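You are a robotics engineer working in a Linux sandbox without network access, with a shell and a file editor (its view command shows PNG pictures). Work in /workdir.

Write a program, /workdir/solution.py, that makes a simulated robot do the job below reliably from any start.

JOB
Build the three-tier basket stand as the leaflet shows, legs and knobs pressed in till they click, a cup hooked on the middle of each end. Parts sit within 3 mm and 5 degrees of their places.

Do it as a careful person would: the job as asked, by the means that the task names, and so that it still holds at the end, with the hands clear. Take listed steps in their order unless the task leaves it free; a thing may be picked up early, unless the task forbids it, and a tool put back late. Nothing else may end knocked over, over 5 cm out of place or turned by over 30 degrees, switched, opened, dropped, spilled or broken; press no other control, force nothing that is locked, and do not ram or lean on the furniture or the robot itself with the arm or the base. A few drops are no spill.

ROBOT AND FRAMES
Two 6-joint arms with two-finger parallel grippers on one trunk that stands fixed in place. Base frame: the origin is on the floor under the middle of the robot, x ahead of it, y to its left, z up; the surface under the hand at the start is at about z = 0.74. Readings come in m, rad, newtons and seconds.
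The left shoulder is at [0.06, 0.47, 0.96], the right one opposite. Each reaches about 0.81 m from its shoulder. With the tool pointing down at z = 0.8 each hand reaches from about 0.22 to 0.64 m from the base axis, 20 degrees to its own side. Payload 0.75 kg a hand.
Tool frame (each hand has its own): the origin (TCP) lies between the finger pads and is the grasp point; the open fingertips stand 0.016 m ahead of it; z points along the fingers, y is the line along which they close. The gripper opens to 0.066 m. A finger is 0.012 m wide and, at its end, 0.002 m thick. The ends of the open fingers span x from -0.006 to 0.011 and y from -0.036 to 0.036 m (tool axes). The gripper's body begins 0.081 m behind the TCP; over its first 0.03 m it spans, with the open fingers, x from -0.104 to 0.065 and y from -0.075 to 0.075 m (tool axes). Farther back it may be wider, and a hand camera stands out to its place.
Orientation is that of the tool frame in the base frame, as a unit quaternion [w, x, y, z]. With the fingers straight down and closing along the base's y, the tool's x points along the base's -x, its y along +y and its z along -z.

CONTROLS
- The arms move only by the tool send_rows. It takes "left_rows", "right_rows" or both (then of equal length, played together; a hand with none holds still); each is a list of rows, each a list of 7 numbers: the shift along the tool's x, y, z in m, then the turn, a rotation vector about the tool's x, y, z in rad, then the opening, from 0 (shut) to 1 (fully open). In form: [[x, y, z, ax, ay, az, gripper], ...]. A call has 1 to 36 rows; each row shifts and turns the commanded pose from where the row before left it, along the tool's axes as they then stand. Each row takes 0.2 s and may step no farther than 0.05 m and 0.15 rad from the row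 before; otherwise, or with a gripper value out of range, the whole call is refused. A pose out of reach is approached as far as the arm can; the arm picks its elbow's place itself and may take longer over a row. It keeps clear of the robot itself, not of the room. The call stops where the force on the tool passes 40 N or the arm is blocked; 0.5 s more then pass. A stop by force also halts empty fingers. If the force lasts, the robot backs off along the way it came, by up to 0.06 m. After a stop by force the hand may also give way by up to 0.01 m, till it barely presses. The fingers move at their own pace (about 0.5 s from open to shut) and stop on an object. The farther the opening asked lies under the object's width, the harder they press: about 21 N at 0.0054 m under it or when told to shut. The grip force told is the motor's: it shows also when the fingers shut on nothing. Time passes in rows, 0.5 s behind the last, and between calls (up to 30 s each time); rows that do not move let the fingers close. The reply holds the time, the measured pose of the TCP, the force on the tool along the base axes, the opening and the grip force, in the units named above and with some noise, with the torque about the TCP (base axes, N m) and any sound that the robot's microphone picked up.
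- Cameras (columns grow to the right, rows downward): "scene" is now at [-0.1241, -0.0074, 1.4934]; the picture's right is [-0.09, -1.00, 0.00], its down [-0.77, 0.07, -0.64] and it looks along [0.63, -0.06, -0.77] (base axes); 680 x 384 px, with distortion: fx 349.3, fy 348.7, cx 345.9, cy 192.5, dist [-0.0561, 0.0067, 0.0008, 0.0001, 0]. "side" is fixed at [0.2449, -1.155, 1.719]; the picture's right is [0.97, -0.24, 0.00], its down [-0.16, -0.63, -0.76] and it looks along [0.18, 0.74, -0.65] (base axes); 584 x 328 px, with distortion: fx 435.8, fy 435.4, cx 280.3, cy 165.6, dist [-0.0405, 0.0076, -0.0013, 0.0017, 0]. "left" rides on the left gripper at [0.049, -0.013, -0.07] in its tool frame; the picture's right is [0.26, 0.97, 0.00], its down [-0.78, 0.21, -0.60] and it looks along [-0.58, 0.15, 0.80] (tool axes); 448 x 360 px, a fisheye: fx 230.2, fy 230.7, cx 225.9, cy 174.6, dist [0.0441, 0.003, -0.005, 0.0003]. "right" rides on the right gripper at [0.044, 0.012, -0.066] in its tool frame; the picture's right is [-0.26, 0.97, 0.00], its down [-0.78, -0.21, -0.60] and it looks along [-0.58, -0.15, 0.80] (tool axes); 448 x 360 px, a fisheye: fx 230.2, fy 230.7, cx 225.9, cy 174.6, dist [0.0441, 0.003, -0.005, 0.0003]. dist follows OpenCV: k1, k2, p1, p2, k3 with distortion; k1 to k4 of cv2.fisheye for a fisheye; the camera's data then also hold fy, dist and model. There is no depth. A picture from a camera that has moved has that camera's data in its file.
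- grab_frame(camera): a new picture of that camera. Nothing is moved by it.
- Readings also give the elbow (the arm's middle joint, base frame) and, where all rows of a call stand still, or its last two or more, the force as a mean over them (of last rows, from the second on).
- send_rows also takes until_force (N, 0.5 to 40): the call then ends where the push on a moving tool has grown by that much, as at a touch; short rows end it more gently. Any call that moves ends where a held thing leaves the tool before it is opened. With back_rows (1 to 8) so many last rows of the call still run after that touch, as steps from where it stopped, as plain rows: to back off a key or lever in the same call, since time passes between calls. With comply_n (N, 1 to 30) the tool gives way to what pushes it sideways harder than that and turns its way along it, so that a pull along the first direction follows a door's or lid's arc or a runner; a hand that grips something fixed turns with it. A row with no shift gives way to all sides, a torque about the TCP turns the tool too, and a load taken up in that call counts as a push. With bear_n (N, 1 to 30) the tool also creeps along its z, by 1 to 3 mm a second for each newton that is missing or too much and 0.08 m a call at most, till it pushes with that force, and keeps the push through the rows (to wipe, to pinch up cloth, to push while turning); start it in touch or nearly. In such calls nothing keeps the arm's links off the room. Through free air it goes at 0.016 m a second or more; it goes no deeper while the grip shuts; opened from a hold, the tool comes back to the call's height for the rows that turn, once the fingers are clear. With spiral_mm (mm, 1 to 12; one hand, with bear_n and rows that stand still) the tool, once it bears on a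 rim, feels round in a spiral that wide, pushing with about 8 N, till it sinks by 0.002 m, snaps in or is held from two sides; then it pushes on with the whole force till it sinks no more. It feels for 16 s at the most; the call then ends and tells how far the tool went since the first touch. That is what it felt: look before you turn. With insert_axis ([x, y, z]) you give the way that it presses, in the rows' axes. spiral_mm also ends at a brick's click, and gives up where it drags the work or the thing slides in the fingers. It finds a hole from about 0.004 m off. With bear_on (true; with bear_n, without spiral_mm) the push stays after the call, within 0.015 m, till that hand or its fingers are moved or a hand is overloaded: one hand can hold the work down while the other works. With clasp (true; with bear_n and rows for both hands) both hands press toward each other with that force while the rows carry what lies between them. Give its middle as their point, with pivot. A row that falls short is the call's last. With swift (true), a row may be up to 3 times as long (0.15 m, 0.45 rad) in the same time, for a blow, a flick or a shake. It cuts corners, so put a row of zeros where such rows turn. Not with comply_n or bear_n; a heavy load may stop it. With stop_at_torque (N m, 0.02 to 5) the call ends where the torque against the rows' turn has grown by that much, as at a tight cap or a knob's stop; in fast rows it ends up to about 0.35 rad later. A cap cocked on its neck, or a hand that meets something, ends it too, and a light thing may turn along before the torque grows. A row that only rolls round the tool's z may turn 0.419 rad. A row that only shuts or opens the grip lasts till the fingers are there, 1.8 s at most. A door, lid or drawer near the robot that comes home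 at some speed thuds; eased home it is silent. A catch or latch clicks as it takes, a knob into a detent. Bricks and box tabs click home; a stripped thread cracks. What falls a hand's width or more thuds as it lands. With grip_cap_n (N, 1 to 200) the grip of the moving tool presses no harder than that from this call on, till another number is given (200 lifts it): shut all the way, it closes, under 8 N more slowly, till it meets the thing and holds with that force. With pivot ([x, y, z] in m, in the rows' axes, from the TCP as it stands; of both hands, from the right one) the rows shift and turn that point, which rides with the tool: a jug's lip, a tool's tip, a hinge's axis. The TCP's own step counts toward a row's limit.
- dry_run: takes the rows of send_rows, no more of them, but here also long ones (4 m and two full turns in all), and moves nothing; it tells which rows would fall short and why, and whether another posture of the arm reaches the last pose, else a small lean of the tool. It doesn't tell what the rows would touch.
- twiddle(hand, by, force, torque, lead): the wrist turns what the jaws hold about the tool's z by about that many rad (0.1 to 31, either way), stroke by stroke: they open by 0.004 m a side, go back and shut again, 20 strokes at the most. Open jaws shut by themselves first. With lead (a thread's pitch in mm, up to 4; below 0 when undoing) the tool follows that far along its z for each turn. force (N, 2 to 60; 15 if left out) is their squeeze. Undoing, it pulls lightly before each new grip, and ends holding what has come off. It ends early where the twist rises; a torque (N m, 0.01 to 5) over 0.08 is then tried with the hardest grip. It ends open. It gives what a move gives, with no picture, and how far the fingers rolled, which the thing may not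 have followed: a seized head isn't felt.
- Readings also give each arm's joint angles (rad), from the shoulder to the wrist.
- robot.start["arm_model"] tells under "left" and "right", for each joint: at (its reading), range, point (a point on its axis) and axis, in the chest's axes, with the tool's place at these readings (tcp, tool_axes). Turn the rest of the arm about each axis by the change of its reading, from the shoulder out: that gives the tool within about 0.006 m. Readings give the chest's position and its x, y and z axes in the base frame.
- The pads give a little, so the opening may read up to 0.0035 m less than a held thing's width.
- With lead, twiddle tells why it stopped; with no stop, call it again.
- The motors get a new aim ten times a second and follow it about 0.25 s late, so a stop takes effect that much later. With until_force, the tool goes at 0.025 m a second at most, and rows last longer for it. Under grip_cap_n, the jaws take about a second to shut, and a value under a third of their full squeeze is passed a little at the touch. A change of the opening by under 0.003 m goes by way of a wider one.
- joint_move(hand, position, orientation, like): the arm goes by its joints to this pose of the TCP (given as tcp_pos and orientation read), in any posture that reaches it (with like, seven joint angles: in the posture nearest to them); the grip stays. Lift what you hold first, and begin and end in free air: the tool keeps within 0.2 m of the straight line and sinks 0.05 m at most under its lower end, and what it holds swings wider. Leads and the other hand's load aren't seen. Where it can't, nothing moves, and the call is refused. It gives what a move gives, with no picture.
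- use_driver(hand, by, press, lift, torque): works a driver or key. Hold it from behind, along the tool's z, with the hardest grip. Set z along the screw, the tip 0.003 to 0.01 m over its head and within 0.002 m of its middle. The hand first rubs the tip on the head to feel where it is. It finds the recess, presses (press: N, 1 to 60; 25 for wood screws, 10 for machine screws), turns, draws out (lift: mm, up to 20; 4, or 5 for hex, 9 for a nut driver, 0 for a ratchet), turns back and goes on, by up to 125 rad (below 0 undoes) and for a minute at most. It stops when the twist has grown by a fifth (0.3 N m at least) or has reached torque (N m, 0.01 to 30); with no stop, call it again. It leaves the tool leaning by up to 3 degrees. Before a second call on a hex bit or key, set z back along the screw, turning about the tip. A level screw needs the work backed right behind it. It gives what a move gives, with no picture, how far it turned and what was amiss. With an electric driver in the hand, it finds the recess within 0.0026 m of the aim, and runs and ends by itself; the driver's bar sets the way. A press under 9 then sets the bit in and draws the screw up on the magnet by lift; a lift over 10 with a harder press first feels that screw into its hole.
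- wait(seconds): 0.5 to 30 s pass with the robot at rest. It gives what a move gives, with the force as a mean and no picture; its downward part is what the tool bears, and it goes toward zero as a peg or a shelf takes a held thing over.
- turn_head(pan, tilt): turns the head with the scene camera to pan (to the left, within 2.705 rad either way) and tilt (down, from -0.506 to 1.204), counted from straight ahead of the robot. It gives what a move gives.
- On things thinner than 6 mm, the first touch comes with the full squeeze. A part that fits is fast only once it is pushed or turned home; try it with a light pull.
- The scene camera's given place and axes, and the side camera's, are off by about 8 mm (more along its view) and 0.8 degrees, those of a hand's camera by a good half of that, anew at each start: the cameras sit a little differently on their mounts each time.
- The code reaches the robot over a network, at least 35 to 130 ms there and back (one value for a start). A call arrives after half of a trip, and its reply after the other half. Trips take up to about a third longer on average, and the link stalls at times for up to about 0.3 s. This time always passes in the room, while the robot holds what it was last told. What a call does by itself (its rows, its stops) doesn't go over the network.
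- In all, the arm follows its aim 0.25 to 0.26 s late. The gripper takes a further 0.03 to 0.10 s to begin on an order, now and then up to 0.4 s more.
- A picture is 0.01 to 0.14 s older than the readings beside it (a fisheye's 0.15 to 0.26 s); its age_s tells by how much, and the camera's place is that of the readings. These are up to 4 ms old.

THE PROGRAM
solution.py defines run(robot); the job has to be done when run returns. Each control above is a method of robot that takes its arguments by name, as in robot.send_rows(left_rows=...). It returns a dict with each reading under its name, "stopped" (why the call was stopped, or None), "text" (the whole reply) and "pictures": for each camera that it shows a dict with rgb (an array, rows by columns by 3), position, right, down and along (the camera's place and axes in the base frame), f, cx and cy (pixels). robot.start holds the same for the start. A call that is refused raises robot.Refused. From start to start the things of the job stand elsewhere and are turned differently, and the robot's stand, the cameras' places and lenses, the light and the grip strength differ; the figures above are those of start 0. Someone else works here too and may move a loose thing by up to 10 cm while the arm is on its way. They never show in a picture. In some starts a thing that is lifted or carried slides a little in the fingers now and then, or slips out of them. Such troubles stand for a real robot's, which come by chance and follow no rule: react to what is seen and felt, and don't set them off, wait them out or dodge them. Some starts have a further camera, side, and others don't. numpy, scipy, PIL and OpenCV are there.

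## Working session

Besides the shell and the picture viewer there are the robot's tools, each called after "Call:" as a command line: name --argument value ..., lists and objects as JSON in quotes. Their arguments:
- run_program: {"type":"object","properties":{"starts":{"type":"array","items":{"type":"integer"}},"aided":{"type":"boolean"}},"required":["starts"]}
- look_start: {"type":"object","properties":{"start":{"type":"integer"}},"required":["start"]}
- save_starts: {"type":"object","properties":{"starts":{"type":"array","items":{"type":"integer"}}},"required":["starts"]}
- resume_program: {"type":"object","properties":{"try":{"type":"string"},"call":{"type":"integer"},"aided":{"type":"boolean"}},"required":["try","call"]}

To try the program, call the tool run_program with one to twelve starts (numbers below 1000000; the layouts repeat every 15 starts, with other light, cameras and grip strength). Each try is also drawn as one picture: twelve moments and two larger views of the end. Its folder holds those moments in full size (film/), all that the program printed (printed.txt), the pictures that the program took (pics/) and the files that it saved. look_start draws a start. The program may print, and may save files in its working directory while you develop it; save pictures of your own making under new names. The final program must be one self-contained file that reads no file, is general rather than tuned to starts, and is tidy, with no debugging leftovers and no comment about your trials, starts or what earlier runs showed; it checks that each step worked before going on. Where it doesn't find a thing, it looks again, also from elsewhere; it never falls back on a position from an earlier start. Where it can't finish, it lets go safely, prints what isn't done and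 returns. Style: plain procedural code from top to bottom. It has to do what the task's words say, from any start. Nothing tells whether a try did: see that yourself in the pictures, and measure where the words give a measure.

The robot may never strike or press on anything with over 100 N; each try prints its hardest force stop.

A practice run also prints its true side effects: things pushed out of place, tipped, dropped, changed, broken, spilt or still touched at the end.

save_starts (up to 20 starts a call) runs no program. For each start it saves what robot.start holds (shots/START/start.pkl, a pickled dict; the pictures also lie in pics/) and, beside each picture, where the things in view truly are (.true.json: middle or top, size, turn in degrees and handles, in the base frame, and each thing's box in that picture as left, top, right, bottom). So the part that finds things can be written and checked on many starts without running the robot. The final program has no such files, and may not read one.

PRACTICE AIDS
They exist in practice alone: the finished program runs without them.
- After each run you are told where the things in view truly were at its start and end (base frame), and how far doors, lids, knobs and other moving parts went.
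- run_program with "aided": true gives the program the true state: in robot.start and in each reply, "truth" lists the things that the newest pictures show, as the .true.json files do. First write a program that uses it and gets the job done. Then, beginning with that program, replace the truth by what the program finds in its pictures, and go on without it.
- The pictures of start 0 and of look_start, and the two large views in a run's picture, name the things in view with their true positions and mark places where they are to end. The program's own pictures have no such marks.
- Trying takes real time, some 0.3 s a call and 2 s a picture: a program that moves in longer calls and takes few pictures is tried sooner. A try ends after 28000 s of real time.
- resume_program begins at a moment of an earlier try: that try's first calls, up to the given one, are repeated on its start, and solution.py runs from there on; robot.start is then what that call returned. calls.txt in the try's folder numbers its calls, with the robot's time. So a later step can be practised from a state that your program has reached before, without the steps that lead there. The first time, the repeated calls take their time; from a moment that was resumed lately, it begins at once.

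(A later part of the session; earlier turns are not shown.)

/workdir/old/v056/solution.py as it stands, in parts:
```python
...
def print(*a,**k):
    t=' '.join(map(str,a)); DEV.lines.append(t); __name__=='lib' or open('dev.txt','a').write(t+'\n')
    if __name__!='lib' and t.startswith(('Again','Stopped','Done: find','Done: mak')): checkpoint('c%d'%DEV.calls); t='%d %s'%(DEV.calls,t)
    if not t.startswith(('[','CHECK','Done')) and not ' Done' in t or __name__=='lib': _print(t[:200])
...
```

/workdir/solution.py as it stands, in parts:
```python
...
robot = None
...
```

```bash
cd /workdir && cat > probe2.py <<'E'
def run(robot):
    s = robot.start
    print(s.get("heard"), s.get("stopped"))
    for h in ("left", "right"):
        print(h, "force", s.get(h + "_force"), "tcp", s.get(h + "_tcp_pos"), s.get(h + "_orientation"), "open", s.get(h + "_opening"), s.get(h + "_grip_force"))
    seen = {}
    for c in ("left", "scene"):
        r = robot.grab_frame(camera=c)
        for t in r.get("truth") or []:
            if t["centre"][2] > 0.85:
                seen[str(t["centre"])] = t
    for t in seen.values():
        print({k: v for k, v in t.items() if k not in ("box", "boxes")})
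E
cp probe2.py solution.py; sed -n 1692,2006p old/v067/solution.py
```

```text
# ---------------------------------------------------------------- taking and setting down

def relocate(picture, part):
    """Draws a loose part's pose to a close picture. False if that doesn't show it there."""
    if part.kind == "basket":
        sighting = see_basket(picture, part.colour, part.pose)
        return sighting is not None and sighting.count[0] > 12 and apart(levelled(sighting), part.pose) < 0.006
    things, ray = known(part), unit(middle(part.kind, part.pose) - eye(picture)[:3, 3])
    across = level_steps(0.008, 0.001) @ pointing(heading(ray), np.arccos(-ray[2])).T
    pose = best_shift([picture], part.kind, part.pose, things, across)[1]
    turn = [0.005, 0.005, 0.05] if part.kind == "cup" or lean(pose) > 0.3 else [1e-5] * 3
    pose = refine([picture], part.kind, pose, things, [0.0015] * 3 + turn, reaches=(4, 3, 2))
    score = likeness([picture], part.kind, pose, things)
    if score > 0.35:
        part.pose = pose
    return score > 0.35


def holding(arm):
    if arm.held is None:
        return False
    return (0.009 if arm.grasp.rough else max(arm.grasp.width - 0.004, 0.0008)) < arm.opening < arm.grasp.width + 0.003


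def basket_in_hand(arm):
    """The pose in the tool at which the hand's own picture shows the held basket; else the one that it had."""
    sighting = see_basket(snap(arm), arm.held.colour, true_pose(arm) @ arm.in_hand)
    if sighting is not None and sighting.count[0] > 15:
        pose = arm.mount @ sighting.pose
        slid = (inv(pose) - inv(arm.in_hand))[:3, 3]
        between_fingers = abs((pose @ inv(arm.gripped))[1, 3]) < 0.005
        if between_fingers and (trusted(sighting) or np.all(abs(slid) < [0.006, 0.006, 0.016])):
            return pose
    return arm.in_hand


def small_part_in_hand(arm):
    """The pose in the tool at which the hand's own picture shows the held part; else the one that it had."""
    picture, kind, tool = snap(arm), arm.held.kind, true_pose(arm)
    outward = unit(np.cross(EZ, tool[:3, 1]))
    axes = frame(np.c_[-outward, tool[:3, 1], np.cross(tool[:3, 1], outward)], app(tool, arm.grasp.at))
    steps, found = lattice([-0.001, -0.0015, -0.012], [0.001, 0.0015, 0.004], 0.0005) * [2, 1, 1], []
    oddness = np.linalg.norm(steps * [16, 8, 8], axis=1)
    steps, oddness = steps[oddness.argsort()] @ axes[:3, :3].T, np.sort(oddness)
    for turn in [0] if kind == "knob" else np.arange(-4, 5) * 0.08:
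        turned = axes @ frame(rot_y(turn)) @ inv(axes) @ tool @ arm.gripped
        merits = agreement([picture], kind, [moved(turned, step) for step in steps], []) - oddness - 0.11 * (turn != 0)
        found.append((merits.max(), turn, moved(turned, steps[merits.argmax()])))
    _, turn, pose = max(found, key=lambda f: f[0])
    pose = refine([picture], kind, pose, [], [0.0002, 0.001, 0.001, 0.002, 0.02 if turn else 0.002, 0.005], axes)
    score = agreement([picture], kind, [pose], [])[0]
    return inv(tool) @ pose if score > 0.3 else arm.in_hand


def check_load(arm):
    """Measures whether the held part has slid or turned in the fingers."""
    if not holding(arm):
        raise Setback("the %s has slipped out" % arm.held.name)
    if not arm.grasp.rough:
        arm.in_hand = basket_in_hand(arm) if arm.held.kind == "basket" else small_part_in_hand(arm)


def let_go(arm, pose, force=0):
    """Opens the hand round a part that has come to that pose, still bearing down with the force, and draws the hand back."""
    relax(arm, force)
    set_grip(arm, arm.grasp.opening)
    arm.held.pose, arm.held = pose, None
    slide(arm, backed(true_pose(arm), 0.05), 0.08)


def leave_clicked(arm, place):
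    """Lets go of a part that has clicked into its place, and listens whether it stays in."""
    part = arm.held
    part.fitted = True
    let_go(arm, place, 3)
    if "snap" not in heard:
        part.fitted = False
        raise Setback("the %s has come loose" % part.name)
    heard.clear()


def come_to(arm, goal, grasp):
    """Brings the open fingers along their own line to a true pose."""
    line_up(arm, backed(goal, 0.027), -goal[:3, 2], grasp.at, 0.0015)
    if not advance(arm, goal, 0.008, 0.005) and not advance(arm, goal, 0.011, 0.007):
        slide(arm, backed(goal, 0.05))
        raise Setback("something is in the way of the %s hand" % arm.name)
    for _ in range(2):
        if apart(true_pose(arm), goal) > 0.0015:
            slide(arm, goal)


def grip(part, hold, planned):
    """Looks closely at a part, comes to it and shuts the fingers. The hold was chosen for the planned pose."""
    arm, grasp, stance = hold.arm, hold.grasp, inv(planned) @ hold.stance
    if apart(part.pose, planned) < 0.012:
        travel(arm, backed(part.pose @ stance @ grasp.pose, 0.05))
        if not relocate(snap(arm), part):
            lose(part, planned)
    if part.pose is None or apart(part.pose, planned) >= 0.012:
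        raise Setback("the %s isn't where it was" % part.name)
    goal = part.pose @ stance @ grasp.pose
    come_to(arm, goal, grasp)
    arm.in_hand = arm.gripped = shift(gap(inv(true_pose(arm)) @ goal) * [1, 0, 1, 0, 1, 0]) @ inv(grasp.pose)
    set_grip(arm, 0)
    arm.held, arm.grasp = part, grasp
    if not holding(arm):
        let_go(arm, part.pose)
        lose(part, part.pose)
        raise Setback("the fingers missed the %s" % part.name)


def take(part, hold):
    """Picks a part up, unless the hand has it already."""
    arm, planned = hold.arm, part.pose
    if arm.held is part:
        return
    park(other(arm))
    set_grip(arm, hold.grasp.opening)
    if part.kind == "basket":
        locate_basket(arm, part)
    grip(part, hold, planned)
    for place in open_seats():
        if "snap" in heard and apart(place, part.pose) < 0.01:
            leave_clicked(arm, place)
            raise Setback("the %s has clicked in where it stood" % part.name)
    heard.clear()
    if part.kind != "basket" or lean(part.pose) < 0.03 and part.pose[2, 3] < bench.top + 0.005:
        part.taken_from = part.pose
    slide(arm, moved(true_pose(arm), 0.028 * EZ))
    check_load(arm)


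def pose_to_set(arm, goal):
    """The tool's pose at which the held part is at the goal or a pose that looks alike."""
    for hold in serving([present_hold(arm)], arm.held, goal, obstacles()):
        return hold.stance @ hold.grasp.pose
    raise Setback("the %s hand can't bring the %s there" % (arm.name, arm.held.name))


def set_down(arm, pose):
    travel(arm, moved(pose_to_set(arm, pose), 0.028 * EZ))
    check_load(arm)
    goal = pose_to_set(arm, pose)
    if arm.held.kind == "leg" and lean(pose) < 0.1:
        line_up(arm, moved(goal, 0.017 * EZ), EZ, arm.in_hand[:3, 3])
        if not sink(arm, moved(goal, 0.002 * EZ), 2):
            slide(arm, moved(goal, 0.028 * EZ))
            raise Setback("the leg missed its holder")
    else:
        slide(arm, moved(goal, 0.009 * EZ))
        advance(arm, moved(goal, -0.003 * EZ), 0.003, 0.002)
    part = arm.held
    let_go(arm, moved(pose, (true_pose(arm) - goal)[:3, 3] * [1, 1, 0]))
    if lean(pose) > 0.5:
        lose(part, pose)


def free_spots(part, room):
    """Lists of poses in which a small part can rest well clear of all else: standing, and lying."""
    size = np.linalg.norm(np.ptp(BOUNDS[part.kind], axis=0)[:3 if part.kind == "leg" else 2]) / 2
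    flat = sum(cv2.erode(area.astype(np.uint8), disc(2 * size + 0.04)) for area in (bench.mat, bench.table & ~bench.mat)) > 0
    spots = [xy for xy in MAP[::7, ::7][flat[::7, ::7]]
             if (np.linalg.norm(room[:, :2] - xy, axis=1) - room[:, 3]).min() > size + 0.028]
    turns = [rot_z(k * np.pi / 4) for k in range(8)]
    standing = [resting(part.kind, R, xy, ground(xy)) for xy in spots for R in (turns if part.kind == "cup" else turns[:1])]
    if part.kind == "leg":
        standing = [moved(h.pose, 0.001 * EZ) for h in known() if h.kind == "holder"
                    and all(apart(h.pose, p.pose) > 0.02 for p in known(part) if p.kind != "holder")]
    sides = FALLEN[part.kind][:4 if part.kind == "cup" else 1]
    return standing, [resting(part.kind, R @ side, xy, ground(xy)) for xy in spots for R in turns for side in sides]


def stop_over(part, takings, settings, later):
    """One of the takings, and a place to which it brings a part so that one of the settings can take it on. Or None."""
    def remoteness(pose):
        reach = [min(np.linalg.norm(pose[:2, 3] - h.arm.shoulder[:2]) for h in (some[0], some[-1]))
                 for some in (takings, settings)]
        return max(*reach, 0.5) + 0.2 * apart(pose, part.pose)

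    room = obstacles(part)
    for spots in free_spots(part, np.vstack([room, later])) if takings and settings else ():
        plans = []
        for pose in sorted(spots, key=remoteness)[:240]:
            first = serving(takings, part, pose, room)
            second = first and serving(settings, part, pose, later)
            if second:
                plans.append((first[0].cost + second[0].cost, first[0], pose))
            if len(plans) == 12:
                break
        if plans:
            return min(plans, key=lambda plan: plan[0])[1:]
    return None


def takings_of(part, squeeze=0.0):
    """The holds by which a part can be picked up, if the fingers may brush its neighbours by so much."""
    if carrier() is not None:
        return [present_hold(carrier())]
    room = obstacles(part)
    choices = serving(holds(part), part, part.pose, room - [0, 0, 0, squeeze])
    return [h for h in choices if not between_pads(h.stance @ h.grasp.pose, h.grasp.opening, room)]


def nudges(part):
    """Hands and poses from which shut fingertips can push a part to where it can be gripped, and the way to go."""
    room, own, centre = obstacles(part), placed(BALLS[part.kind], part.pose), middle(part.kind, part.pose)
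    least, everything = min(0, spacing(own, room)) - 0.002, obstacles()
    for length, k in itertools.product((0.035, 0.07, 0.13, 0.2), range(24)):
        along = rot_z(k * np.pi / 12) @ EX
        swept = [own + np.r_[distance * along, 0] for distance in np.linspace(0.1, 1, 10) * length]
        if not all(spacing(P, room) > least and ground(P).max() <= ground(own).max() for P in swept):
            continue
        if bench.table[map_cell(swept[-1])].all() and serving(holds(part), part, moved(part.pose, 0.7 * length * along), room):
            behind = centre - (((centre - own[:, :3]) @ along + own[:, 3]).max() + 0.011) * along
            behind[2], way = floor_under(behind) + 0.005, (length + 0.008) * along
            for arm, turn, tilt in itertools.product(arms.values(), (0, -0.5, 0.5, -1, 1), (0.15, 0.45, 0.75, 1.0)):
                R = pointing(heading(behind - arm.shoulder) + turn, tilt)
                M = frame(R, behind - R @ NAIL_END)
                passed = [(M, everything), (moved(M, 0.04 * EZ), everything), (moved(M, way / 2), room), (moved(M, way), room)]
                if all(strain(arm, W) < 1.5 and clearance(W, 0, things) > 0 for W, things in passed):
                    yield arm, M, way


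def nudge(part, arm, start, way):
    """Sets the shut fingertips down behind a part and pushes it along."""
    park(other(arm))
    set_grip(arm, 0)
    travel(arm, moved(start, 0.04 * EZ))
    advance(arm, start, 0.007, 0.006)
    lose(part, moved(part.pose, way))
    advance(arm, moved(start, way), 0.012, 0.02)
    slide(arm, moved(true_pose(arm), 0.05 * EZ - 0.01 * unit(way)))


def relay(part, settings, later):
    """Moves a small part to a place from which one of the settings can take it on, or at least to a better one."""
    for squeeze in (0, 0.003, 0.006):
        takings = takings_of(part, squeeze)
        for wanted in (settings, [h for h in holds(part) if h.cost < 1], holds(part)):
            plan = stop_over(part, takings, wanted, later)
            if plan is not None:
                take(part, plan[0])
                return set_down(plan[0].arm, plan[1])
    for plan in nudges(part) if carrier() is None else ():
        return nudge(part, *plan)
    raise GiveUp("no hand can bring the %s to its place" % part.name)


def hand_over(basket, takings, goal):
    """Passes a basket in the air from the hand that gets at it to the one that gets at its place."""
    def takers(giver, tool, pose):
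        choices = [h for h in holds(basket) if h.arm is not giver]
        choices = serving(choices, basket, pose, np.vstack([room, arm_balls(giver, tool)]))
        choices = serving([h for h in choices if apart(h.stance @ h.grasp.pose, tool) > 0.18], basket, goal, room)
        return [h for h in choices if clearance(h.stance @ h.grasp.pose, 0, room, (basket, inv(h.grasp.pose))) > 0.03]

    def plans():
        for x, z in itertools.product((0.31, 0.27, 0.36), (0.13, 0.25)):
            pose = frame(rot_z(np.pi / 2), [x, 0, bench.top + z])
            for hold in serving(takings, basket, pose, room)[:40]:
                tool = best_stance(hold.arm, basket, hold.grasp, pose, room)[1] @ hold.grasp.pose
                if abs(tool[1, 3]) > 0.09 and takers(hold.arm, tool, pose):
                    yield hold, pose

    room = obstacles(basket)
    for hold, pose in plans():
        giver, taker = hold.arm, other(hold.arm)
        take(basket, hold)
        travel(giver, pose_to_set(giver, pose))
        set_grip(taker, FULL_OPENING)
        sighting = sight(taker, basket, true_pose(giver) @ giver.in_hand)
        if sighting is not None:
            basket.pose = levelled(sighting)
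            for hold in takers(giver, true_pose(giver), basket.pose):
                set_grip(taker, hold.grasp.opening)
                grip(basket, hold, basket.pose)
                let_go(giver, basket.pose)
                return park(giver)
        raise Setback("the %s can't be passed on" % basket.name)
    raise GiveUp("no hand can bring the %s to its place" % basket.name)


def carrier():
    return next((arm for arm in arms.values() if arm.held is not None), None)


def fetch(part, goal):
    """Gets a part into a hand that can set it at the goal, if need be by way of other places. Gives the arm."""
    for _ in range(5):
        recover()
        room, arm, takings = obstacles(part), carrier(), takings_of(part)
        direct = serving(takings, part, goal, room)
        if direct and arm is not None:
            return arm
        if direct:
            take(part, direct[0])
        elif part.kind == "basket":
            hand_over(part, takings, goal)
        else:
            relay(part, serving(holds(part), part, goal, room), room)
    raise Setback("the %s can't be taken the right way" % part.name)


def put_away(arm):
    """Sets what a hand holds on a free spot, or else where it was taken from."""
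    part, here = arm.held, true_pose(arm)
    if part.kind == "basket":
        return set_down(fetch(part, part.taken_from), part.taken_from)
    for spots in free_spots(part, obstacles()) + ([part.taken_from],):
        for pose in sorted(spots, key=lambda pose: apart(pose, here))[:200]:
            if any(hold.cost < 2 for hold in serving([present_hold(arm)], part, pose, obstacles())):
                return set_down(arm, pose)
```

Call:
resume_program --try "067_start154" --call 239 --aided true

```text
start 154: the program ran to its end; ended at 393 s after 2 calls; force stops 0; side effects: tr leg2 is still touched; picture: runs/068_start154/film.png
truly, at the start (base frame, m): yellow tier basket middle [0.36, 0.095, 0.766], turned -90.0 degrees; green tier basket middle [0.308, -0.488, 0.766], turned -90.0 degrees; hook-on cup middle [0.542, -0.593, 0.762], turned 23.0 degrees; hook-on cup middle [0.517, 0.209, 0.771], turned -67.0 degrees; push-in leg middle [0.515, -0.015, 0.793], turned -90.0 degrees; push-in leg middle [0.515, 0.032, 0.793], turned -90.0 degrees; push-in leg middle [0.515, 0.079, 0.793], turned -90.0 degrees; push-in leg middle [0.515, 0.126, 0.793], turned -90.0 degrees; push-in leg middle [0.515, -0.305, 0.793], turned -90.0 degrees; push-in leg middle [0.515, -0.352, 0.793], turned -90.0 degrees; push-in leg middle [0.515, -0.399, 0.793], turned -90.0 degrees; push-in leg middle [0.515, -0.446, 0.793], turned -90.0 degrees; corner knob middle [0.46, 0.067, 0.764], turned -117.0 degrees; corner knob middle [0.263, -0.114, 0.764], turned 16.0 degrees; corner knob middle [0.467, -0.384, 0.764], turned 4.0 degrees; corner knob middle [0.336, -0.125, 0.764], turned -16.0 degrees
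truly, at the end (base frame, m): yellow tier basket middle [0.45, -0.158, 0.862], turned -90.0 degrees; green tier basket middle [0.308, -0.488, 0.766], turned -90.0 degrees; hook-on cup middle [0.542, -0.593, 0.762], turned 23.0 degrees; hook-on cup middle [0.517, 0.209, 0.771], turned -67.0 degrees; push-in leg middle [0.511, -0.068, 0.815], turned -110.0 degrees; push-in leg middle [0.39, -0.068, 0.815], turned -71.0 degrees; push-in leg middle [0.509, -0.068, 0.923], turned -159.0 degrees; push-in leg middle [0.515, 0.126, 0.793], turned -90.0 degrees; push-in leg middle [0.51, -0.249, 0.815], turned -10.0 degrees; push-in leg middle [0.389, -0.249, 0.815], turned -140.0 degrees; push-in leg middle [0.515, -0.399, 0.793], turned -90.0 degrees; push-in leg middle [0.515, -0.446, 0.793], turned -90.0 degrees; corner knob middle [0.46, 0.067, 0.764], turned -118.0 degrees; corner knob middle [0.263, -0.114, 0.764], turned 15.0 degrees; corner knob middle [0.467, -0.384, 0.764], turned 4.0 degrees; corner knob middle [0.336, -0.125, 0.764], turned -16.0 degrees
None None
left force [4.8, -6.1, 1.4] tcp [0.5122, -0.0708, 0.9314] [0.293, 0.414, 0.851, -0.135] open 0.0141 33.4
right force [0.3, 0.5, -0.6] tcp [0.3226, -0.4518, 1.0519] [-0.01, -0.158, 0.987, -0.007] open 0.026 0.1
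{'name': 'yellow tier basket', 'centre': [0.45, -0.158, 0.862], 'size': [0.201, 0.141, 0.035], 'yaw': -90.0, 'tilt': 0, 'foot_top_z': [0.844, 0.879]}
{'name': 'push-in leg', 'centre': [0.509, -0.068, 0.923], 'size': [0.02, 0.02, 0.086], 'yaw': -159.0, 'tilt': 9, 'foot_top_z': [0.878, 0.967]}
```

Call:
resume_program --try "067_start154" --call 237 --aided true

```text
start 154: the program ran to its end; ended at 390 s after 2 calls; force stops 0; side effects: tr leg2 is still touched; tr leg2 does not stay where it was left; picture: runs/069_start154/film.png
truly, at the start (base frame, m): yellow tier basket middle [0.36, 0.095, 0.766], turned -90.0 degrees; green tier basket middle [0.308, -0.488, 0.766], turned -90.0 degrees; hook-on cup middle [0.542, -0.593, 0.762], turned 23.0 degrees; hook-on cup middle [0.517, 0.209, 0.771], turned -67.0 degrees; push-in leg middle [0.515, -0.015, 0.793], turned -90.0 degrees; push-in leg middle [0.515, 0.032, 0.793], turned -90.0 degrees; push-in leg middle [0.515, 0.079, 0.793], turned -90.0 degrees; push-in leg middle [0.515, 0.126, 0.793], turned -90.0 degrees; push-in leg middle [0.515, -0.305, 0.793], turned -90.0 degrees; push-in leg middle [0.515, -0.352, 0.793], turned -90.0 degrees; push-in leg middle [0.515, -0.399, 0.793], turned -90.0 degrees; push-in leg middle [0.515, -0.446, 0.793], turned -90.0 degrees; corner knob middle [0.46, 0.067, 0.764], turned -117.0 degrees; corner knob middle [0.263, -0.114, 0.764], turned 16.0 degrees; corner knob middle [0.467, -0.384, 0.764], turned 4.0 degrees; corner knob middle [0.336, -0.125, 0.764], turned -16.0 degrees
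truly, at the end (base frame, m): yellow tier basket middle [0.45, -0.159, 0.862], turned -90.0 degrees; green tier basket middle [0.308, -0.488, 0.766], turned -90.0 degrees; hook-on cup middle [0.542, -0.593, 0.762], turned 23.0 degrees; hook-on cup middle [0.517, 0.209, 0.771], turned -67.0 degrees; push-in leg middle [0.511, -0.068, 0.815], turned -110.0 degrees; push-in leg middle [0.39, -0.068, 0.815], turned -71.0 degrees; push-in leg middle [0.511, -0.066, 0.927], turned -159.0 degrees; push-in leg middle [0.515, 0.126, 0.793], turned -90.0 degrees; push-in leg middle [0.51, -0.249, 0.815], turned -10.0 degrees; push-in leg middle [0.389, -0.249, 0.815], turned -140.0 degrees; push-in leg middle [0.515, -0.399, 0.793], turned -90.0 degrees; push-in leg middle [0.515, -0.446, 0.793], turned -90.0 degrees; corner knob middle [0.46, 0.067, 0.764], turned -118.0 degrees; corner knob middle [0.263, -0.114, 0.764], turned 15.0 degrees; corner knob middle [0.467, -0.384, 0.764], turned 4.0 degrees; corner knob middle [0.336, -0.125, 0.764], turned -16.0 degrees
None None
left force [-2.2, 2.6, 1.2] tcp [0.5147, -0.0693, 0.9362] [0.297, 0.413, 0.851, -0.13] open 0.0141 33.4
right force [0.3, 0.5, -0.6] tcp [0.3227, -0.4518, 1.0518] [-0.011, -0.158, 0.987, -0.006] open 0.026 0.1
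{'name': 'yellow tier basket', 'centre': [0.45, -0.159, 0.862], 'size': [0.201, 0.141, 0.035], 'yaw': -90.0, 'tilt': 0, 'foot_top_z': [0.844, 0.879]}
{'name': 'push-in leg', 'centre': [0.511, -0.066, 0.927], 'size': [0.02, 0.02, 0.086], 'yaw': -159.0, 'tilt': 8, 'foot_top_z': [0.883, 0.972]}
```

Call:
resume_program --try "067_start154" --call 252 --aided true

```text
start 154: the program ran to its end; ended at 427 s after 2 calls; force stops 0; side effects: tr leg2 is still touched; picture: runs/070_start154/film.png
truly, at the start (base frame, m): yellow tier basket middle [0.36, 0.095, 0.766], turned -90.0 degrees; green tier basket middle [0.308, -0.488, 0.766], turned -90.0 degrees; hook-on cup middle [0.542, -0.593, 0.762], turned 23.0 degrees; hook-on cup middle [0.517, 0.209, 0.771], turned -67.0 degrees; push-in leg middle [0.515, -0.015, 0.793], turned -90.0 degrees; push-in leg middle [0.515, 0.032, 0.793], turned -90.0 degrees; push-in leg middle [0.515, 0.079, 0.793], turned -90.0 degrees; push-in leg middle [0.515, 0.126, 0.793], turned -90.0 degrees; push-in leg middle [0.515, -0.305, 0.793], turned -90.0 degrees; push-in leg middle [0.515, -0.352, 0.793], turned -90.0 degrees; push-in leg middle [0.515, -0.399, 0.793], turned -90.0 degrees; push-in leg middle [0.515, -0.446, 0.793], turned -90.0 degrees; corner knob middle [0.46, 0.067, 0.764], turned -117.0 degrees; corner knob middle [0.263, -0.114, 0.764], turned 16.0 degrees; corner knob middle [0.467, -0.384, 0.764], turned 4.0 degrees; corner knob middle [0.336, -0.125, 0.764], turned -16.0 degrees
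truly, at the end (base frame, m): yellow tier basket middle [0.451, -0.161, 0.862], turned -91.0 degrees; green tier basket middle [0.308, -0.488, 0.766], turned -90.0 degrees; hook-on cup middle [0.542, -0.593, 0.762], turned 23.0 degrees; hook-on cup middle [0.517, 0.209, 0.771], turned -67.0 degrees; push-in leg middle [0.513, -0.071, 0.815], turned -111.0 degrees; push-in leg middle [0.392, -0.069, 0.815], turned -72.0 degrees; push-in leg middle [0.507, -0.062, 0.904], turned -159.0 degrees; push-in leg middle [0.515, 0.126, 0.793], turned -90.0 degrees; push-in leg middle [0.509, -0.252, 0.815], turned -10.0 degrees; push-in leg middle [0.389, -0.25, 0.815], turned -141.0 degrees; push-in leg middle [0.515, -0.399, 0.793], turned -90.0 degrees; push-in leg middle [0.515, -0.446, 0.793], turned -90.0 degrees; corner knob middle [0.46, 0.067, 0.764], turned -118.0 degrees; corner knob middle [0.263, -0.114, 0.764], turned 15.0 degrees; corner knob middle [0.467, -0.384, 0.764], turned 4.0 degrees; corner knob middle [0.336, -0.125, 0.764], turned -16.0 degrees
None None
left force [1.3, -1.9, 2.0] tcp [0.5112, -0.0656, 0.9115] [0.275, 0.419, 0.856, -0.121] open 0.0139 33.4
right force [0.0, 0.4, -0.6] tcp [0.3224, -0.4523, 1.0521] [-0.01, -0.158, 0.987, -0.007] open 0.026 0.1
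{'name': 'yellow tier basket', 'centre': [0.451, -0.161, 0.862], 'size': [0.201, 0.141, 0.035], 'yaw': -91.0, 'tilt': 0, 'foot_top_z': [0.844, 0.879]}
{'name': 'push-in leg', 'centre': [0.507, -0.062, 0.904], 'size': [0.02, 0.02, 0.086], 'yaw': -159.0, 'tilt': 31, 'foot_top_z': [0.86, 0.947]}
```

```bash
cd /workdir && cp old/v067/solution.py solution.py; cat replay.py; cat t_144.py; cat devhooks.py 2>/dev/null | head -120; ls
```

```text
from off import *
import lib as L
def replay_survey(f,n):
    S=pickle.load(open(f'shots/{n}/start.pkl','rb')); L.reset_command=lambda a:None; begin(SimpleNamespace(start=S))
    P=sorted(p for p in glob.glob(f+'/pics/*.png') if not p.split('/')[-1].startswith('000'))
    def load(p):
        d=loadpic(p)
        if 'hand' in d: d['opening']=.066
        return d
    scenes=[load(p) for p in P if 'scene' in p]
    first={h:[p for p in P if h in p and int(p.split('/')[-1][:3])<89] for h in arms}
    L.park=lambda a:None; L.go_to=lambda a,M:True; L.varied_views=lambda *a:[]; L.tour=lambda a,c:list(first[a.name])
    L.find_basket=lambda c,h:next((M for M in (spot_basket(s,c,h) for s in scenes) if M is not None),None)
    L.snap=lambda a:load(first[a.name].pop(0)); L.search=lambda *a:print('SEARCH')
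    find_everything(None); return load
if __name__=='__main__':
    f='runs/058_start116'; load=replay_survey(f,116)
    k=min((p for p in parts if p.kind=='knob'),key=lambda p:np.linalg.norm(p.pose[:2,3]-[.301,.102])); print('survey',mm(k.pose[:3,3]),bench.top)
    for p in parts:
        if p.kind=='knob': print(mm(p.pose[:3,3]))
    pic=balanced(load(f+'/pics/416_left.png'),arms['left'].grey); pic['opening']=.0374; old=k.pose
    pose = best_shift([pic], 'knob', old, known(k), level_steps(0.012, 0.001))[1]
    pose = refine([pic], 'knob', pose, known(k), [0.003, 0.003, 0.0004] + [1e-5]*3, reaches=(4, 3, 2)); print('old',mm(pose[:3,3]))
    relocate(pic,k); print('new',mm(k.pose[:3,3]))
    p2=balanced(load('runs/059_start116/pics/425_left.png'),arms['left'].grey); p2['opening']=.0374
    both=refine([pic,p2],'knob',k.pose,known(k),[.006]*3+[1e-5]*3,reaches=(6,4,3,2)); print('both',mm(both[:3,3]),agreement([pic,p2],'knob',[both],known(k)))
    T=true_pose(arms['left'],p2['q']); print('in tool',mm(app(inv(T)@both,.0197*EZ)-FINGERTIP))
from replay import *
f='runs/064_start144'; load=replay_survey(f,144)
print('pink',mm(baskets['pink'].pose[:3,3]),np.degrees(heading(baskets['pink'].pose[:3,0])))
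G=frame(rot_z(np.radians(91)),[.5465,-.157,baskets['pink'].pose[2,3]+TIER])
baskets['yellow'].fitted=True
for p in sorted(glob.glob(f+'/pics/*.png')):
    n=int(p.split('/')[-1][:3])
    if n<260 or n>426 or 'scene' in p: continue
    pic=load(p); pic=balanced(pic,arms[pic['hand']].grey)
    s=see_basket(pic,'yellow',G)
    print(p[-13:],None if s is None else (s.count,mm(gap(inv(G)@eye(pic)@s.pose)),trusted(s)), 'dist %.2f'%np.linalg.norm(eye(pic)[:3,3]-G[:3,3]),'slant %.2f'%unit(eye(pic)[:3,3]-G[:3,3])[2])
print(mm(spot_basket(load(f+'/pics/388_scene.png'),'yellow',G[2,3])[:3,3]))
# ---- dev hooks
import pickle, time, sys, os
np.set_printoptions(linewidth=200, suppress=True, precision=1)
DEV = SimpleNamespace(calls=0, pics=[], truth=None, t=0)
class Tap:
    def __init__(s, r): s.r = r; s.start = r.start; s.Refused = r.Refused
    def __getattr__(s, n):
        f = getattr(s.r, n)
        def g(**k):
            DEV.calls += 1; r = f(**k)
            if r.get('truth'): DEV.truth = r['truth']
            if 't' in r: DEV.t = r['t']
            DEV.reply = r
            if r.get('heard') or r.get('stopped'): print('[%d] %s HEARD %s STOPPED %s'%(DEV.calls,n,r.get('heard'),r.get('stopped')))
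            return r
        return g
_snap = snap
def snap(arm):
    p = _snap(arm); p['call'] = DEV.calls; p['truth'] = DEV.truth; DEV.pics.append(dict(p)); return p
STATE = ['arms', 'baskets', 'parts', 'scenery', 'bench']
def checkpoint(name):
    g = globals(); pickle.dump({k: g[k] for k in STATE if k in g}, open(f'ck_{name}.pkl', 'wb')); print('CHECKPOINT', name, 'call', DEV.calls, 't', DEV.t, 'cpu %.0f'%time.process_time())
def restore(r, path):
    global robot
    robot = r; g = globals()
    for k, v in pickle.load(open(path, 'rb')).items():
        if isinstance(v, dict): g[k].clear(); g[k].update(v)
        elif isinstance(v, list): g[k][:] = v
        else: g[k].__dict__.update(v.__dict__)
    for a in arms.values(): a.__dict__.setdefault('grey',np.ones(3))
def dump():
    for p in DEV.pics: p.pop('tensor',None); p.pop('grain',None)
    pickle.dump(DEV.pics, open('pics.pkl', 'wb')); pickle.dump(DEV.log, open('log.pkl', 'wb')); pickle.dump(DEV.moves, open('moves.pkl', 'wb'))
def truth(name, near=None):
    c = [t for t in DEV.truth if name in t['name']]
    return c if near is None else min(c, key=lambda t: np.linalg.norm(np.subtract(t['centre'][:len(near)], near)))
def mm(v): return np.round(np.asarray(v) * 1000, 1)
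def resume(r,path):
    r=Tap(r); DEV.truth=r.start.get('truth'); restore(r,'/workdir/runs/'+path); note(r.start); return r
def rectify(pic,origin,e1,e2,w,h,step=0.0002):
    x,y=np.meshgrid(np.arange(-w,w+1e-9,step),np.arange(h,-h-1e-9,-step))
    P=np.asarray(origin)+x[...,None]*e1+y[...,None]*e2
    im=np.ascontiguousarray(pixels(pic['rgb'],project(pic,app(inv(eye(pic)),P))))
    for k in range(-int(h*100),int(h*100)+1):
        v=int(round((h-k*0.01)/step)); cv2.line(im,(0,v),(8,v),(255,255,0),1); cv2.putText(im,'%.0f'%(np.dot(origin,e2)*1000+k*10),(9,v+4),0,0.35,(255,255,0),1)
    for k in range(-int(w*100),int(w*100)+1):
        u=int(round((w+k*0.01)/step)); cv2.line(im,(u,0),(u,8),(255,255,0),1)
    return im
def side_view(pic,c,w,h,step=0.0002):
    d=unit((np.asarray(c)-eye(pic)[:3,3])*[1,1,0]); return rectify(pic,c,np.cross(d,EZ),EZ,w,h,step)
def save_row(name,ims):
    H=max(i.shape[0] for i in ims); cv2.imwrite(name,np.hstack([np.pad(i,((0,H-i.shape[0]),(0,3),(0,0))) for i in ims])[...,::-1])
def tpose(t,off=(0,0.002,0)):
    return frame(rot_z(np.radians(t['yaw'])),np.array([*t['centre'][:2],t['foot_top_z'][0]])+off)
def hear():
    h=list(heard); heard.clear(); return h
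def tell(t): return '%s %s yaw %.0f tilt %d z %s'%(t['name'][:6],t['centre'],t['yaw'],t['tilt'],t['foot_top_z'])
def draw(p,kind,pose,things=(),size=80,zoom=4,also=None):
    M=inv(eye(p))@pose; c=project(p,app(M,np.mean(BOUNDS[kind],0)))
    im=cv2.resize(cv2.getRectSubPix(p['rgb'],(size,size),tuple(map(float,c))),None,fx=zoom,fy=zoom,interpolation=cv2.INTER_CUBIC)
    for X,col in ((also,(0,255,255)),(pose,(255,0,0))):
        if X is None: continue
        P,D,con=outline(p,kind,X,things)
        for uv in (project(p,app(inv(eye(p))@X,P))-c+size/2)*zoom-0.5: cv2.circle(im,tuple(np.round(uv*16).astype(int)),14,col,-1,cv2.LINE_AA,4)
    return im
DEV.log=[]; DEV.moves=[]; DEV.sounds=[]
def log(what,*a):
    import copy
    if what in('relocate','load'):
        part,pics,pose,score=a[:4]; old=a[4] if len(a)>4 else part.pose; arm=arms[pics[0]['hand']]; A=true_pose(arm)[:3,:3] if what=='load' else np.eye(3)
        d=np.r_[A.T@(pose-old)[:3,3],A.T@gap(pose@inv(old))[3:]]; txt='%s %.2f %s'%(part.kind,score,mm(d))
        if what=='load' and DEV.truth and truth(part.kind): t=truth(part.kind,middle(part.kind,pose)); txt+=' true %s tilt %d/%d'%(mm(np.subtract(t['centre'],middle(part.kind,pose))),t['tilt'],np.degrees(lean(pose)))
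        DEV.log.append(dict(what=what,kind=part.kind,pic={k:v for k,v in pics[0].items() if k not in('tensor','grain')},pose=pose,old=old,score=score,call=DEV.calls))
    elif what=='grip': txt='%.1f %s'%(a[0].opening*1000,mm((inv(a[1])@true_pose(a[0]))[:3,3]))
    elif what=='move':
        arm,path,speed,free=a; DEV.moves.append(dict(call=DEV.calls,hand=arm.name,path=np.array(path),q=arm.q,c=arm.command,speed=speed,free=free,droop=arm.droop,drag=arm.drag,force=arm.force,opening=arm.opening)); return
    elif what=='found': txt=a[0]+' '+' '.join('%.2f%s%s/%d'%(s,'' if possible(a[0],M) else 'x',mm(M[:3,3]).round(),np.degrees(lean(M))) for s,M in sorted(a[1],key=lambda f:-f[0])[:(10 if len([p for p in parts if p.pose is None])>2 else 4)])
    elif what in('lineup','advance','stir'):
        arm,d=a; out=unit((true_pose(arm)[:3,3]-arm.shoulder)*[1,1,0]); A=np.array([out,np.cross(EZ,out),EZ]); txt='%s F%s'%(mm(A@d),(A@arm.force).round())
    elif what=='close': txt='None' if a[1] is None else '%s %s'%(mm(gap(inv(a[0].pose)@levelled(a[1]))),a[1].count)
    elif what=='hung':
        pics,b,H,pose,score=a; txt='%d %.2f %s'%(len(pics),score,mm(gap(inv(H)@pose)))
        if DEV.truth and truth('green') and truth('cup'): txt+=' true %s'%mm(gap(inv(tpose(truth('cup',H[:3,3]),(0,0,0)))@tpose(truth('green')[0],(0,0,0))))[:3]
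    elif what=='relay': txt='%s by %s cost %.2f tilt %.1f to %s lean %.1f'%(a[0].name,a[1].arm.name,a[1].cost,np.pi-lean(a[1].grasp.pose),mm(a[2][:3,3]),lean(a[2]))
    elif what=='plan':
        if a[2] is not None: return
        part,p=a[:2]; txt='%s at %s '%(part.name,mm(part.pose[:3,3]))+('NONE' if p is None else '%s cost %.2f tilt %.1f'%(p.arm.name,p.cost,np.pi-lean(p.grasp.pose)))
    elif what in('enter','press'):
        arm,place=a; txt='%s F%s %s'%(mm(app(true_pose(arm),arm.in_hand[:3,3])-place[:3,3]),arm.force,heard)
    elif what=='done':
        arm,part=a; txt=part.name; checkpoint('%s%d'%(part.kind,sum(p.fitted and p.kind==part.kind for p in parts)))
    elif what=='held': txt='None' if a[1] is None else '%s %s'%(mm(gap(inv(a[0])@eye(a[1].picture)@a[1].pose)),a[1].count)
    elif what=='ease': txt='%s %s %.2f'%(a[0].kind,mm(a[0].pose[:3,3]),a[1])
    else: txt=' '.join(map(str,a))
    print('[%d] %s %s'%(DEV.calls,what,txt))
def loadpic(path):
    import json
    d=json.load(open(path[:-4]+'.json')); p=dict(d); p['rgb']=cv2.imread(path)[...,::-1].copy(); h=path[:-4].split('_')[-1]; p['file']=path
    if h in arms: p.update(hand=h,q=ik(arms[h],camera_frame(p)@inv(arms[h].stated_mount)))
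    return p
_print=print
DEV.lines=[]
def print(*a,**k):
    t=' '.join(map(str,a)); DEV.lines.append(t); __name__=='lib' or open('dev.txt','a').write(t+'\n')
    if __name__!='lib' and t.startswith(('Again','Stopped','Done: find','Done: mak')): checkpoint('c%d'%DEV.calls); t='%d %s'%(DEV.calls,t)
    if not t.startswith(('[','CHECK','Done')) and not ' Done' in t or __name__=='lib': _print(t[:200])
_run=run
def go_on(r,first):
    g=globals(); g['begin']=lambda r:None; del STEPS[:first]; _run(r)
def run(r):
    try: test(r)
    except (GiveUp,Setback) as e: print('FAILED',repr(e),'call',DEV.calls)
    finally: dump(); print('end call',DEV.calls,'t',DEV.t,'cpu %.0f'%time.process_time(),'MB',__import__('resource').getrusage(0).ru_maxrss//1024)
__pycache__
an1.py
build.py
callmap.py
dev.py
devhooks.py
drop.py
dry.sh
edit.py
exp1.py
exp10.py
exp11.py
exp12.py
exp13.py
exp14.py
exp15.py
exp16.py
exp17.py
exp18.py
exp19.py
exp2.py
exp20.py
exp21.py
exp3.py
exp4.py
exp5.py
exp6.py
exp7.py
exp8.py
exp9.py
full.py
kin.py
lib.py
mont.py
off.py
old
pics
probe.py
probe2.py
replay.py
runs
sheet.py
shots
solution.py
src
start0
t1.py
t2.py
t3.py
t4.py
t5.py
t6.py
t7.py
t8.py
t9.py
t_144.py
t_145.py
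t_145b.py
t_bad.py
t_cup.py
t_dry.py
t_fall.py
t_mc.py
t_reloc.py
t_stir.py
t_survey.py
t_top.py
tmp
unused.py
vis.py
```

Call:
save_starts --starts '[154]'

```text
shots/154: start.pkl, pics/000_scene.true.json, pics/000_right.true.json, pics/000_left.true.json, pics/000_side.true.json
```

```bash
cd /workdir && grep -n "def grasps\|def holds\|def leg_grasps\|^def " src/e_plan.py | head -40; sed -n 827,995p solution.py
```

```text
18:def map_cell(P):
23:def ground(P):
28:def floor_under(P):
37:def lattice(low, high, step):
42:def balls(centres, radius):
46:def open_box(half, height, step):
64:def new_part(kind, pose, colour=None):
71:def lose(part, place):
76:def placed(shape, pose):
80:def known(*without):
86:def obstacles(*without):
91:def spacing(some, others):
96:def box(low, high):
101:def box_corners(low, high):
105:def finger(opening, s):
119:def clearance(M, opening, room, load=None):
134:def between_pads(M, opening, room):
139:def arm_balls(arm, M):
146:def surroundings(arm):
153:def load_of(arm):
162:def new_grasp(point, azimuth, tilt, width, opening, cost, at=PAD, rough=False):
171:def askew_grasp(azimuth, tilt):
204:def strain(arm, M):
213:def backed(M, distance):
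217:def best_stance(arm, part, grasp, pose, room):
238:def holds(part):
244:def present_hold(arm):
249:def serving(choices, part, pose, room):
260:def free_way(arm, path, room, ends, margin):
271:def plan_way(arm, goal):
292:def go_to(arm, M):
301:def travel(arm, M):
306:def park(arm):
312:def seat(basket, corner):
317:def empty_corners(basket):
321:def hanger(basket, end):
# ---------------------------------------------------------------- planning

PAD, FINGERTIP, NAIL, NAIL_END = np.array([[0.003, 0, 0], [0.004, 0, 0.0095], [0.004, 0, 0.011], [0.007, 0, 0.0135]])


def new_grasp(point, azimuth, tilt, width, opening, cost, at=PAD, rough=False):
    """A grasp: the tool's pose in the part's frame, the width held, and the opening with which to come and go.

    A rough one is good only for carrying a fallen part into the open.
    """
    R = pointing(azimuth, tilt)
    return SimpleNamespace(pose=frame(R, point - R @ at), at=at, width=width, opening=opening, cost=cost, rough=rough)


def askew_grasp(azimuth, tilt):
    """A rough grasp of a lying knob from any side."""
    askew = abs(np.sin(azimuth))
    grasp = new_grasp(np.array([0.0197 - 0.0047 * askew ** 3, 0, 0.001]), azimuth, tilt, 0.02 + 0.01 * askew,
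                      0.032 + 0.012 * askew, 1 + 0.5 * abs(np.sin(2 * azimuth)), NAIL, True)
    grasp.pose = frame(rot_y(-np.pi / 2)) @ grasp.pose
    return grasp


ACROSS, ALONG = (-np.pi / 2, np.pi / 2), (0, np.pi)
GRASPS = {
    "leg": [new_grasp(0.052 * EZ, 0, t, 0.016, 0.034, abs(t - 0.5)) for t in np.arange(0.2, 1.11, 0.1)]
    + [new_grasp(0.052 * EZ, 0, t, 0.016, 0.03, 1.5, NAIL) for t in np.arange(0.8, 1.61, 0.1)]
    + [new_grasp(z * EZ, 0, s * t, 0.02, 0.026, 2 + 20 * abs(z - 0.043), NAIL, True)
       for z in (0.006, 0.024, 0.043, 0.064, 0.079) for s in (-1, 1) for t in np.linspace(0.6, 2.54, 9)],
    "knob": [new_grasp(0.0197 * EZ, 0, t, 0.02, 0.038, 0.5 * abs(t - 0.4), FINGERTIP) for t in np.arange(0, 1.61, 0.1)]
    + [new_grasp(0.0197 * EZ, 0, t, 0.02, 0.034, 1.2, FINGERTIP) for t in (-1.5, -1.3, -1.1, -0.9, -0.7)]
    + [new_grasp(0.018 * EZ, 0, s * t, 0.02, 0.032, 1.5, NAIL, True) for s in (-1, 1) for t in (1.9, 2.2, 2.5, 2.8)]
    + [askew_grasp(a, t) for a in np.arange(16) * np.pi / 8 for t in (0, 0.35, 0.65, 0.8, 0.95)],
    "basket": [new_grasp([x, s * WALL[1], 0.027], a, t, 0.0027, 0.026, 6 * abs(x) + 0.3 * t)
               for x in (-0.05, -0.025, 0, 0.025, 0.05) for s in (-1, 1) for a in ALONG for t in (0, 0.2, 0.4, 0.6)]
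    + [new_grasp([s * WALL[0], y, 0.027], a, t, 0.0027, 0.026, 0.3 + 6 * abs(y) + 0.3 * t)
       for y in (-0.02, 0, 0.02) for s in (-1, 1) for a in ACROSS for t in (0, 0.2, 0.4, 0.6)],
    "cup": [new_grasp([-0.004 * t * np.cos(a), 0, 0.033], a, t, 0.05, 0.066, 0.3 * t)
            for a in ALONG for t in (0, 0.2, 0.4, 0.6, 0.8, 0.95, 1.1)]
    + [new_grasp([0.004, -0.006 * t * np.sin(a), 0.036], a, t, 0.043, 0.06, 0.3 + 0.3 * abs(t) + (t < 0), FINGERTIP)
       for a in ACROSS for t in (-0.7, -0.6, -0.5, 0, 0.2, 0.4, 0.5, 0.6, 0.7, 0.8, 0.95, 1.1)]
    + [new_grasp([0, 0, 0.025], a, t, width, 0.066, 2, FINGERTIP) for azimuths, width in ((ALONG, 0.05), (ACROSS, 0.036))
       for a in azimuths for t in (-2.7, -2.3, -1.9, -1.5, -1.1, 1.0, 1.3, 1.45, 1.6, 2.0, 2.4, 2.75, 3.1)],
}
SPINS = {"leg": 36, "knob": 36, "basket": 2, "cup": 1}


def strain(arm, M):
    """How awkward a true pose is for an arm; infinite if it is out of reach."""
    q = ik(arm, M)
    room = np.minimum(q - LOWEST, HIGHEST - q)
    if room.min() < 0:
        return np.inf
    return 0.25 * q[3] ** 2 + 0.03 * q[5] ** 2 + np.exp(-room / 0.12).sum()


def backed(M, distance):
    return moved(M, -distance * M[:3, 2])


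def best_stance(arm, part, grasp, pose, room):
    """The cost and the part's pose, of all that look alike, at which a grasp is easiest."""
    count, best = SPINS[part.kind], (np.inf, None)
    if grasp.rough and lean(pose) < 0.5:
        return best
    alike = pose @ np.array([frame(rot_z(2 * np.pi * k / count)) for k in range(count)])
    tools = alike @ grasp.pose
    upright = np.flatnonzero((tools[:, 2, 2] < 0.1) & (abs(tools[:, 2, 1]) < 0.5))
    for cost, k in sorted((strain(arm, tools[k]) + 3 * abs(tools[k, 2, 1]), k) for k in upright):
        if cost >= best[0]:
            break
        M = tools[k]
        ways = [M, backed(M, 0.025), backed(M, 0.05), moved(M, 0.025 * EZ)]
        if clearance(M, grasp.opening, room) > 0.001:
            free = min(clearance(W, grasp.opening, room) for W in ways)
            cost = max(strain(arm, W) for W in ways) + 3 * abs(M[2, 1]) + 3 * np.exp(-free / 0.003)
            if free > 0.001 and cost < best[0]:
                best = cost, alike[k]
    return best


def holds(part):
    """Each hand with each grasp of a part."""
    return [SimpleNamespace(arm=arm, grasp=grasp, cost=grasp.cost, stance=None)
            for arm in arms.values() for grasp in GRASPS[part.kind]]


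def present_hold(arm):
    grasp = SimpleNamespace(pose=inv(arm.in_hand), opening=arm.grasp.opening, rough=arm.grasp.rough)
    return SimpleNamespace(arm=arm, grasp=grasp, cost=0, stance=None)


def serving(choices, part, pose, room):
    """Those of some holds that serve at a pose of the part too, the easiest first. Each keeps its first stance."""
    found = []
    for c in choices:
        cost, stance = best_stance(c.arm, part, c.grasp, pose, room)
        if stance is not None:
            stance = stance if c.stance is None else c.stance
            found.append(SimpleNamespace(arm=c.arm, grasp=c.grasp, cost=c.cost + cost, stance=stance))
    return sorted(found, key=lambda c: c.cost)


def free_way(arm, path, room, ends, margin):
    """Whether a way keeps the margin from the room; less will do near ends that have less."""
    for a, b in zip(path, path[1:]):
        for q in np.linspace(a, b, 2 + int(np.abs(b - a).max() / 0.035))[1:]:
            M = true_pose(arm, q)
            wanted = min(least + 0.25 * np.linalg.norm(M[:3, 3] - place) for place, least in ends)
            if clearance(M, arm.opening, room, load_of(arm)) < min(wanted, margin):
                return False
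    return True


def plan_way(arm, goal):
    """Joint angles that lead through free air to the goal's, or None."""
    room, ends, detours = surroundings(arm), [], []
    for q in (arm.q, goal):
        M = true_pose(arm, q)
        ends.append((M[:3, 3], clearance(M, arm.opening, room, load_of(arm)) - 0.004))
        inward = unit((arm.shoulder - M[:3, 3]) * [1, 1, 0])
        stops = [moved(M, up * EZ + back * inward) for up in (0, 0.04, 0.09, 0.15, 0.23, 0.3) for back in (0, 0.05, 0.12, 0.2)]
        stops += [backed(M, 0.06), moved(backed(M, 0.06), 0.1 * EZ), frame(pointing(heading(-inward), 0.7), M[:3, 3] + 0.2 * EZ)]
        detours.append([q] + [readings(arm, stop) for stop in stops[1:] if reachable(arm, stop)])
    narrowest = np.clip(min(ends[0][1], ends[1][1]) + 0.003, -0.002, 0.003)
    for margin in (0.022, 0.012, 0.005, narrowest) if ends[1][1] > -0.006 else ():
        outs = [q for q in detours[0] if free_way(arm, [arm.q, q], room, ends, margin)]
        ins = [q for q in detours[1] if free_way(arm, [q, goal], room, ends, margin)]
        paths = [[arm.q, a, b, goal] for a in outs for b in ins]
        for path in sorted(paths, key=lambda p: np.linalg.norm(np.diff(p, axis=0) * [1, 1, 1, 0.3, 0.5, 0.2], axis=1).sum()):
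            if free_way(arm, path[1:3], room, ends, margin):
                return [b for a, b in zip(path, path[1:]) if np.any(a != b)]
    return None


def go_to(arm, M):
    """Moves the tool round whatever is in the way to a true pose. False if there is no way."""
    goal = readings(arm, M)
    path = plan_way(arm, goal) if reachable(arm, M) else None
    if path is not None:
        follow(arm, path or [goal])
    return path is not None


def travel(arm, M):
    if not go_to(arm, M):
        raise Setback("the %s hand finds no free way" % arm.name)


def park(arm):
    rest = frame(pointing(arm.side * 0.3, 0), [0.33, -arm.side * 0.45, 1.05])
    if apart(true_pose(arm), rest) > 0.03:
        travel(arm, rest)


def seat(basket, corner):
    """The pose of a leg or knob in a basket's tube."""
    return basket.pose @ frame(p=TUBES[corner] - PEG_LENGTH * EZ)


def empty_corners(basket):
    return [c for c in range(4) if all(apart(p.pose, seat(basket, c)) > 0.005 for p in parts if p.fitted)]


def hanger(basket, end):
    """The pose of a cup that hangs on the middle of a basket's end."""
    return basket.pose @ frame(rot_z(np.pi * (end > 0)), [end * (HALF[0] + CUP_HALF[0] + 0.0005), 0, RIM - 0.0428])
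```

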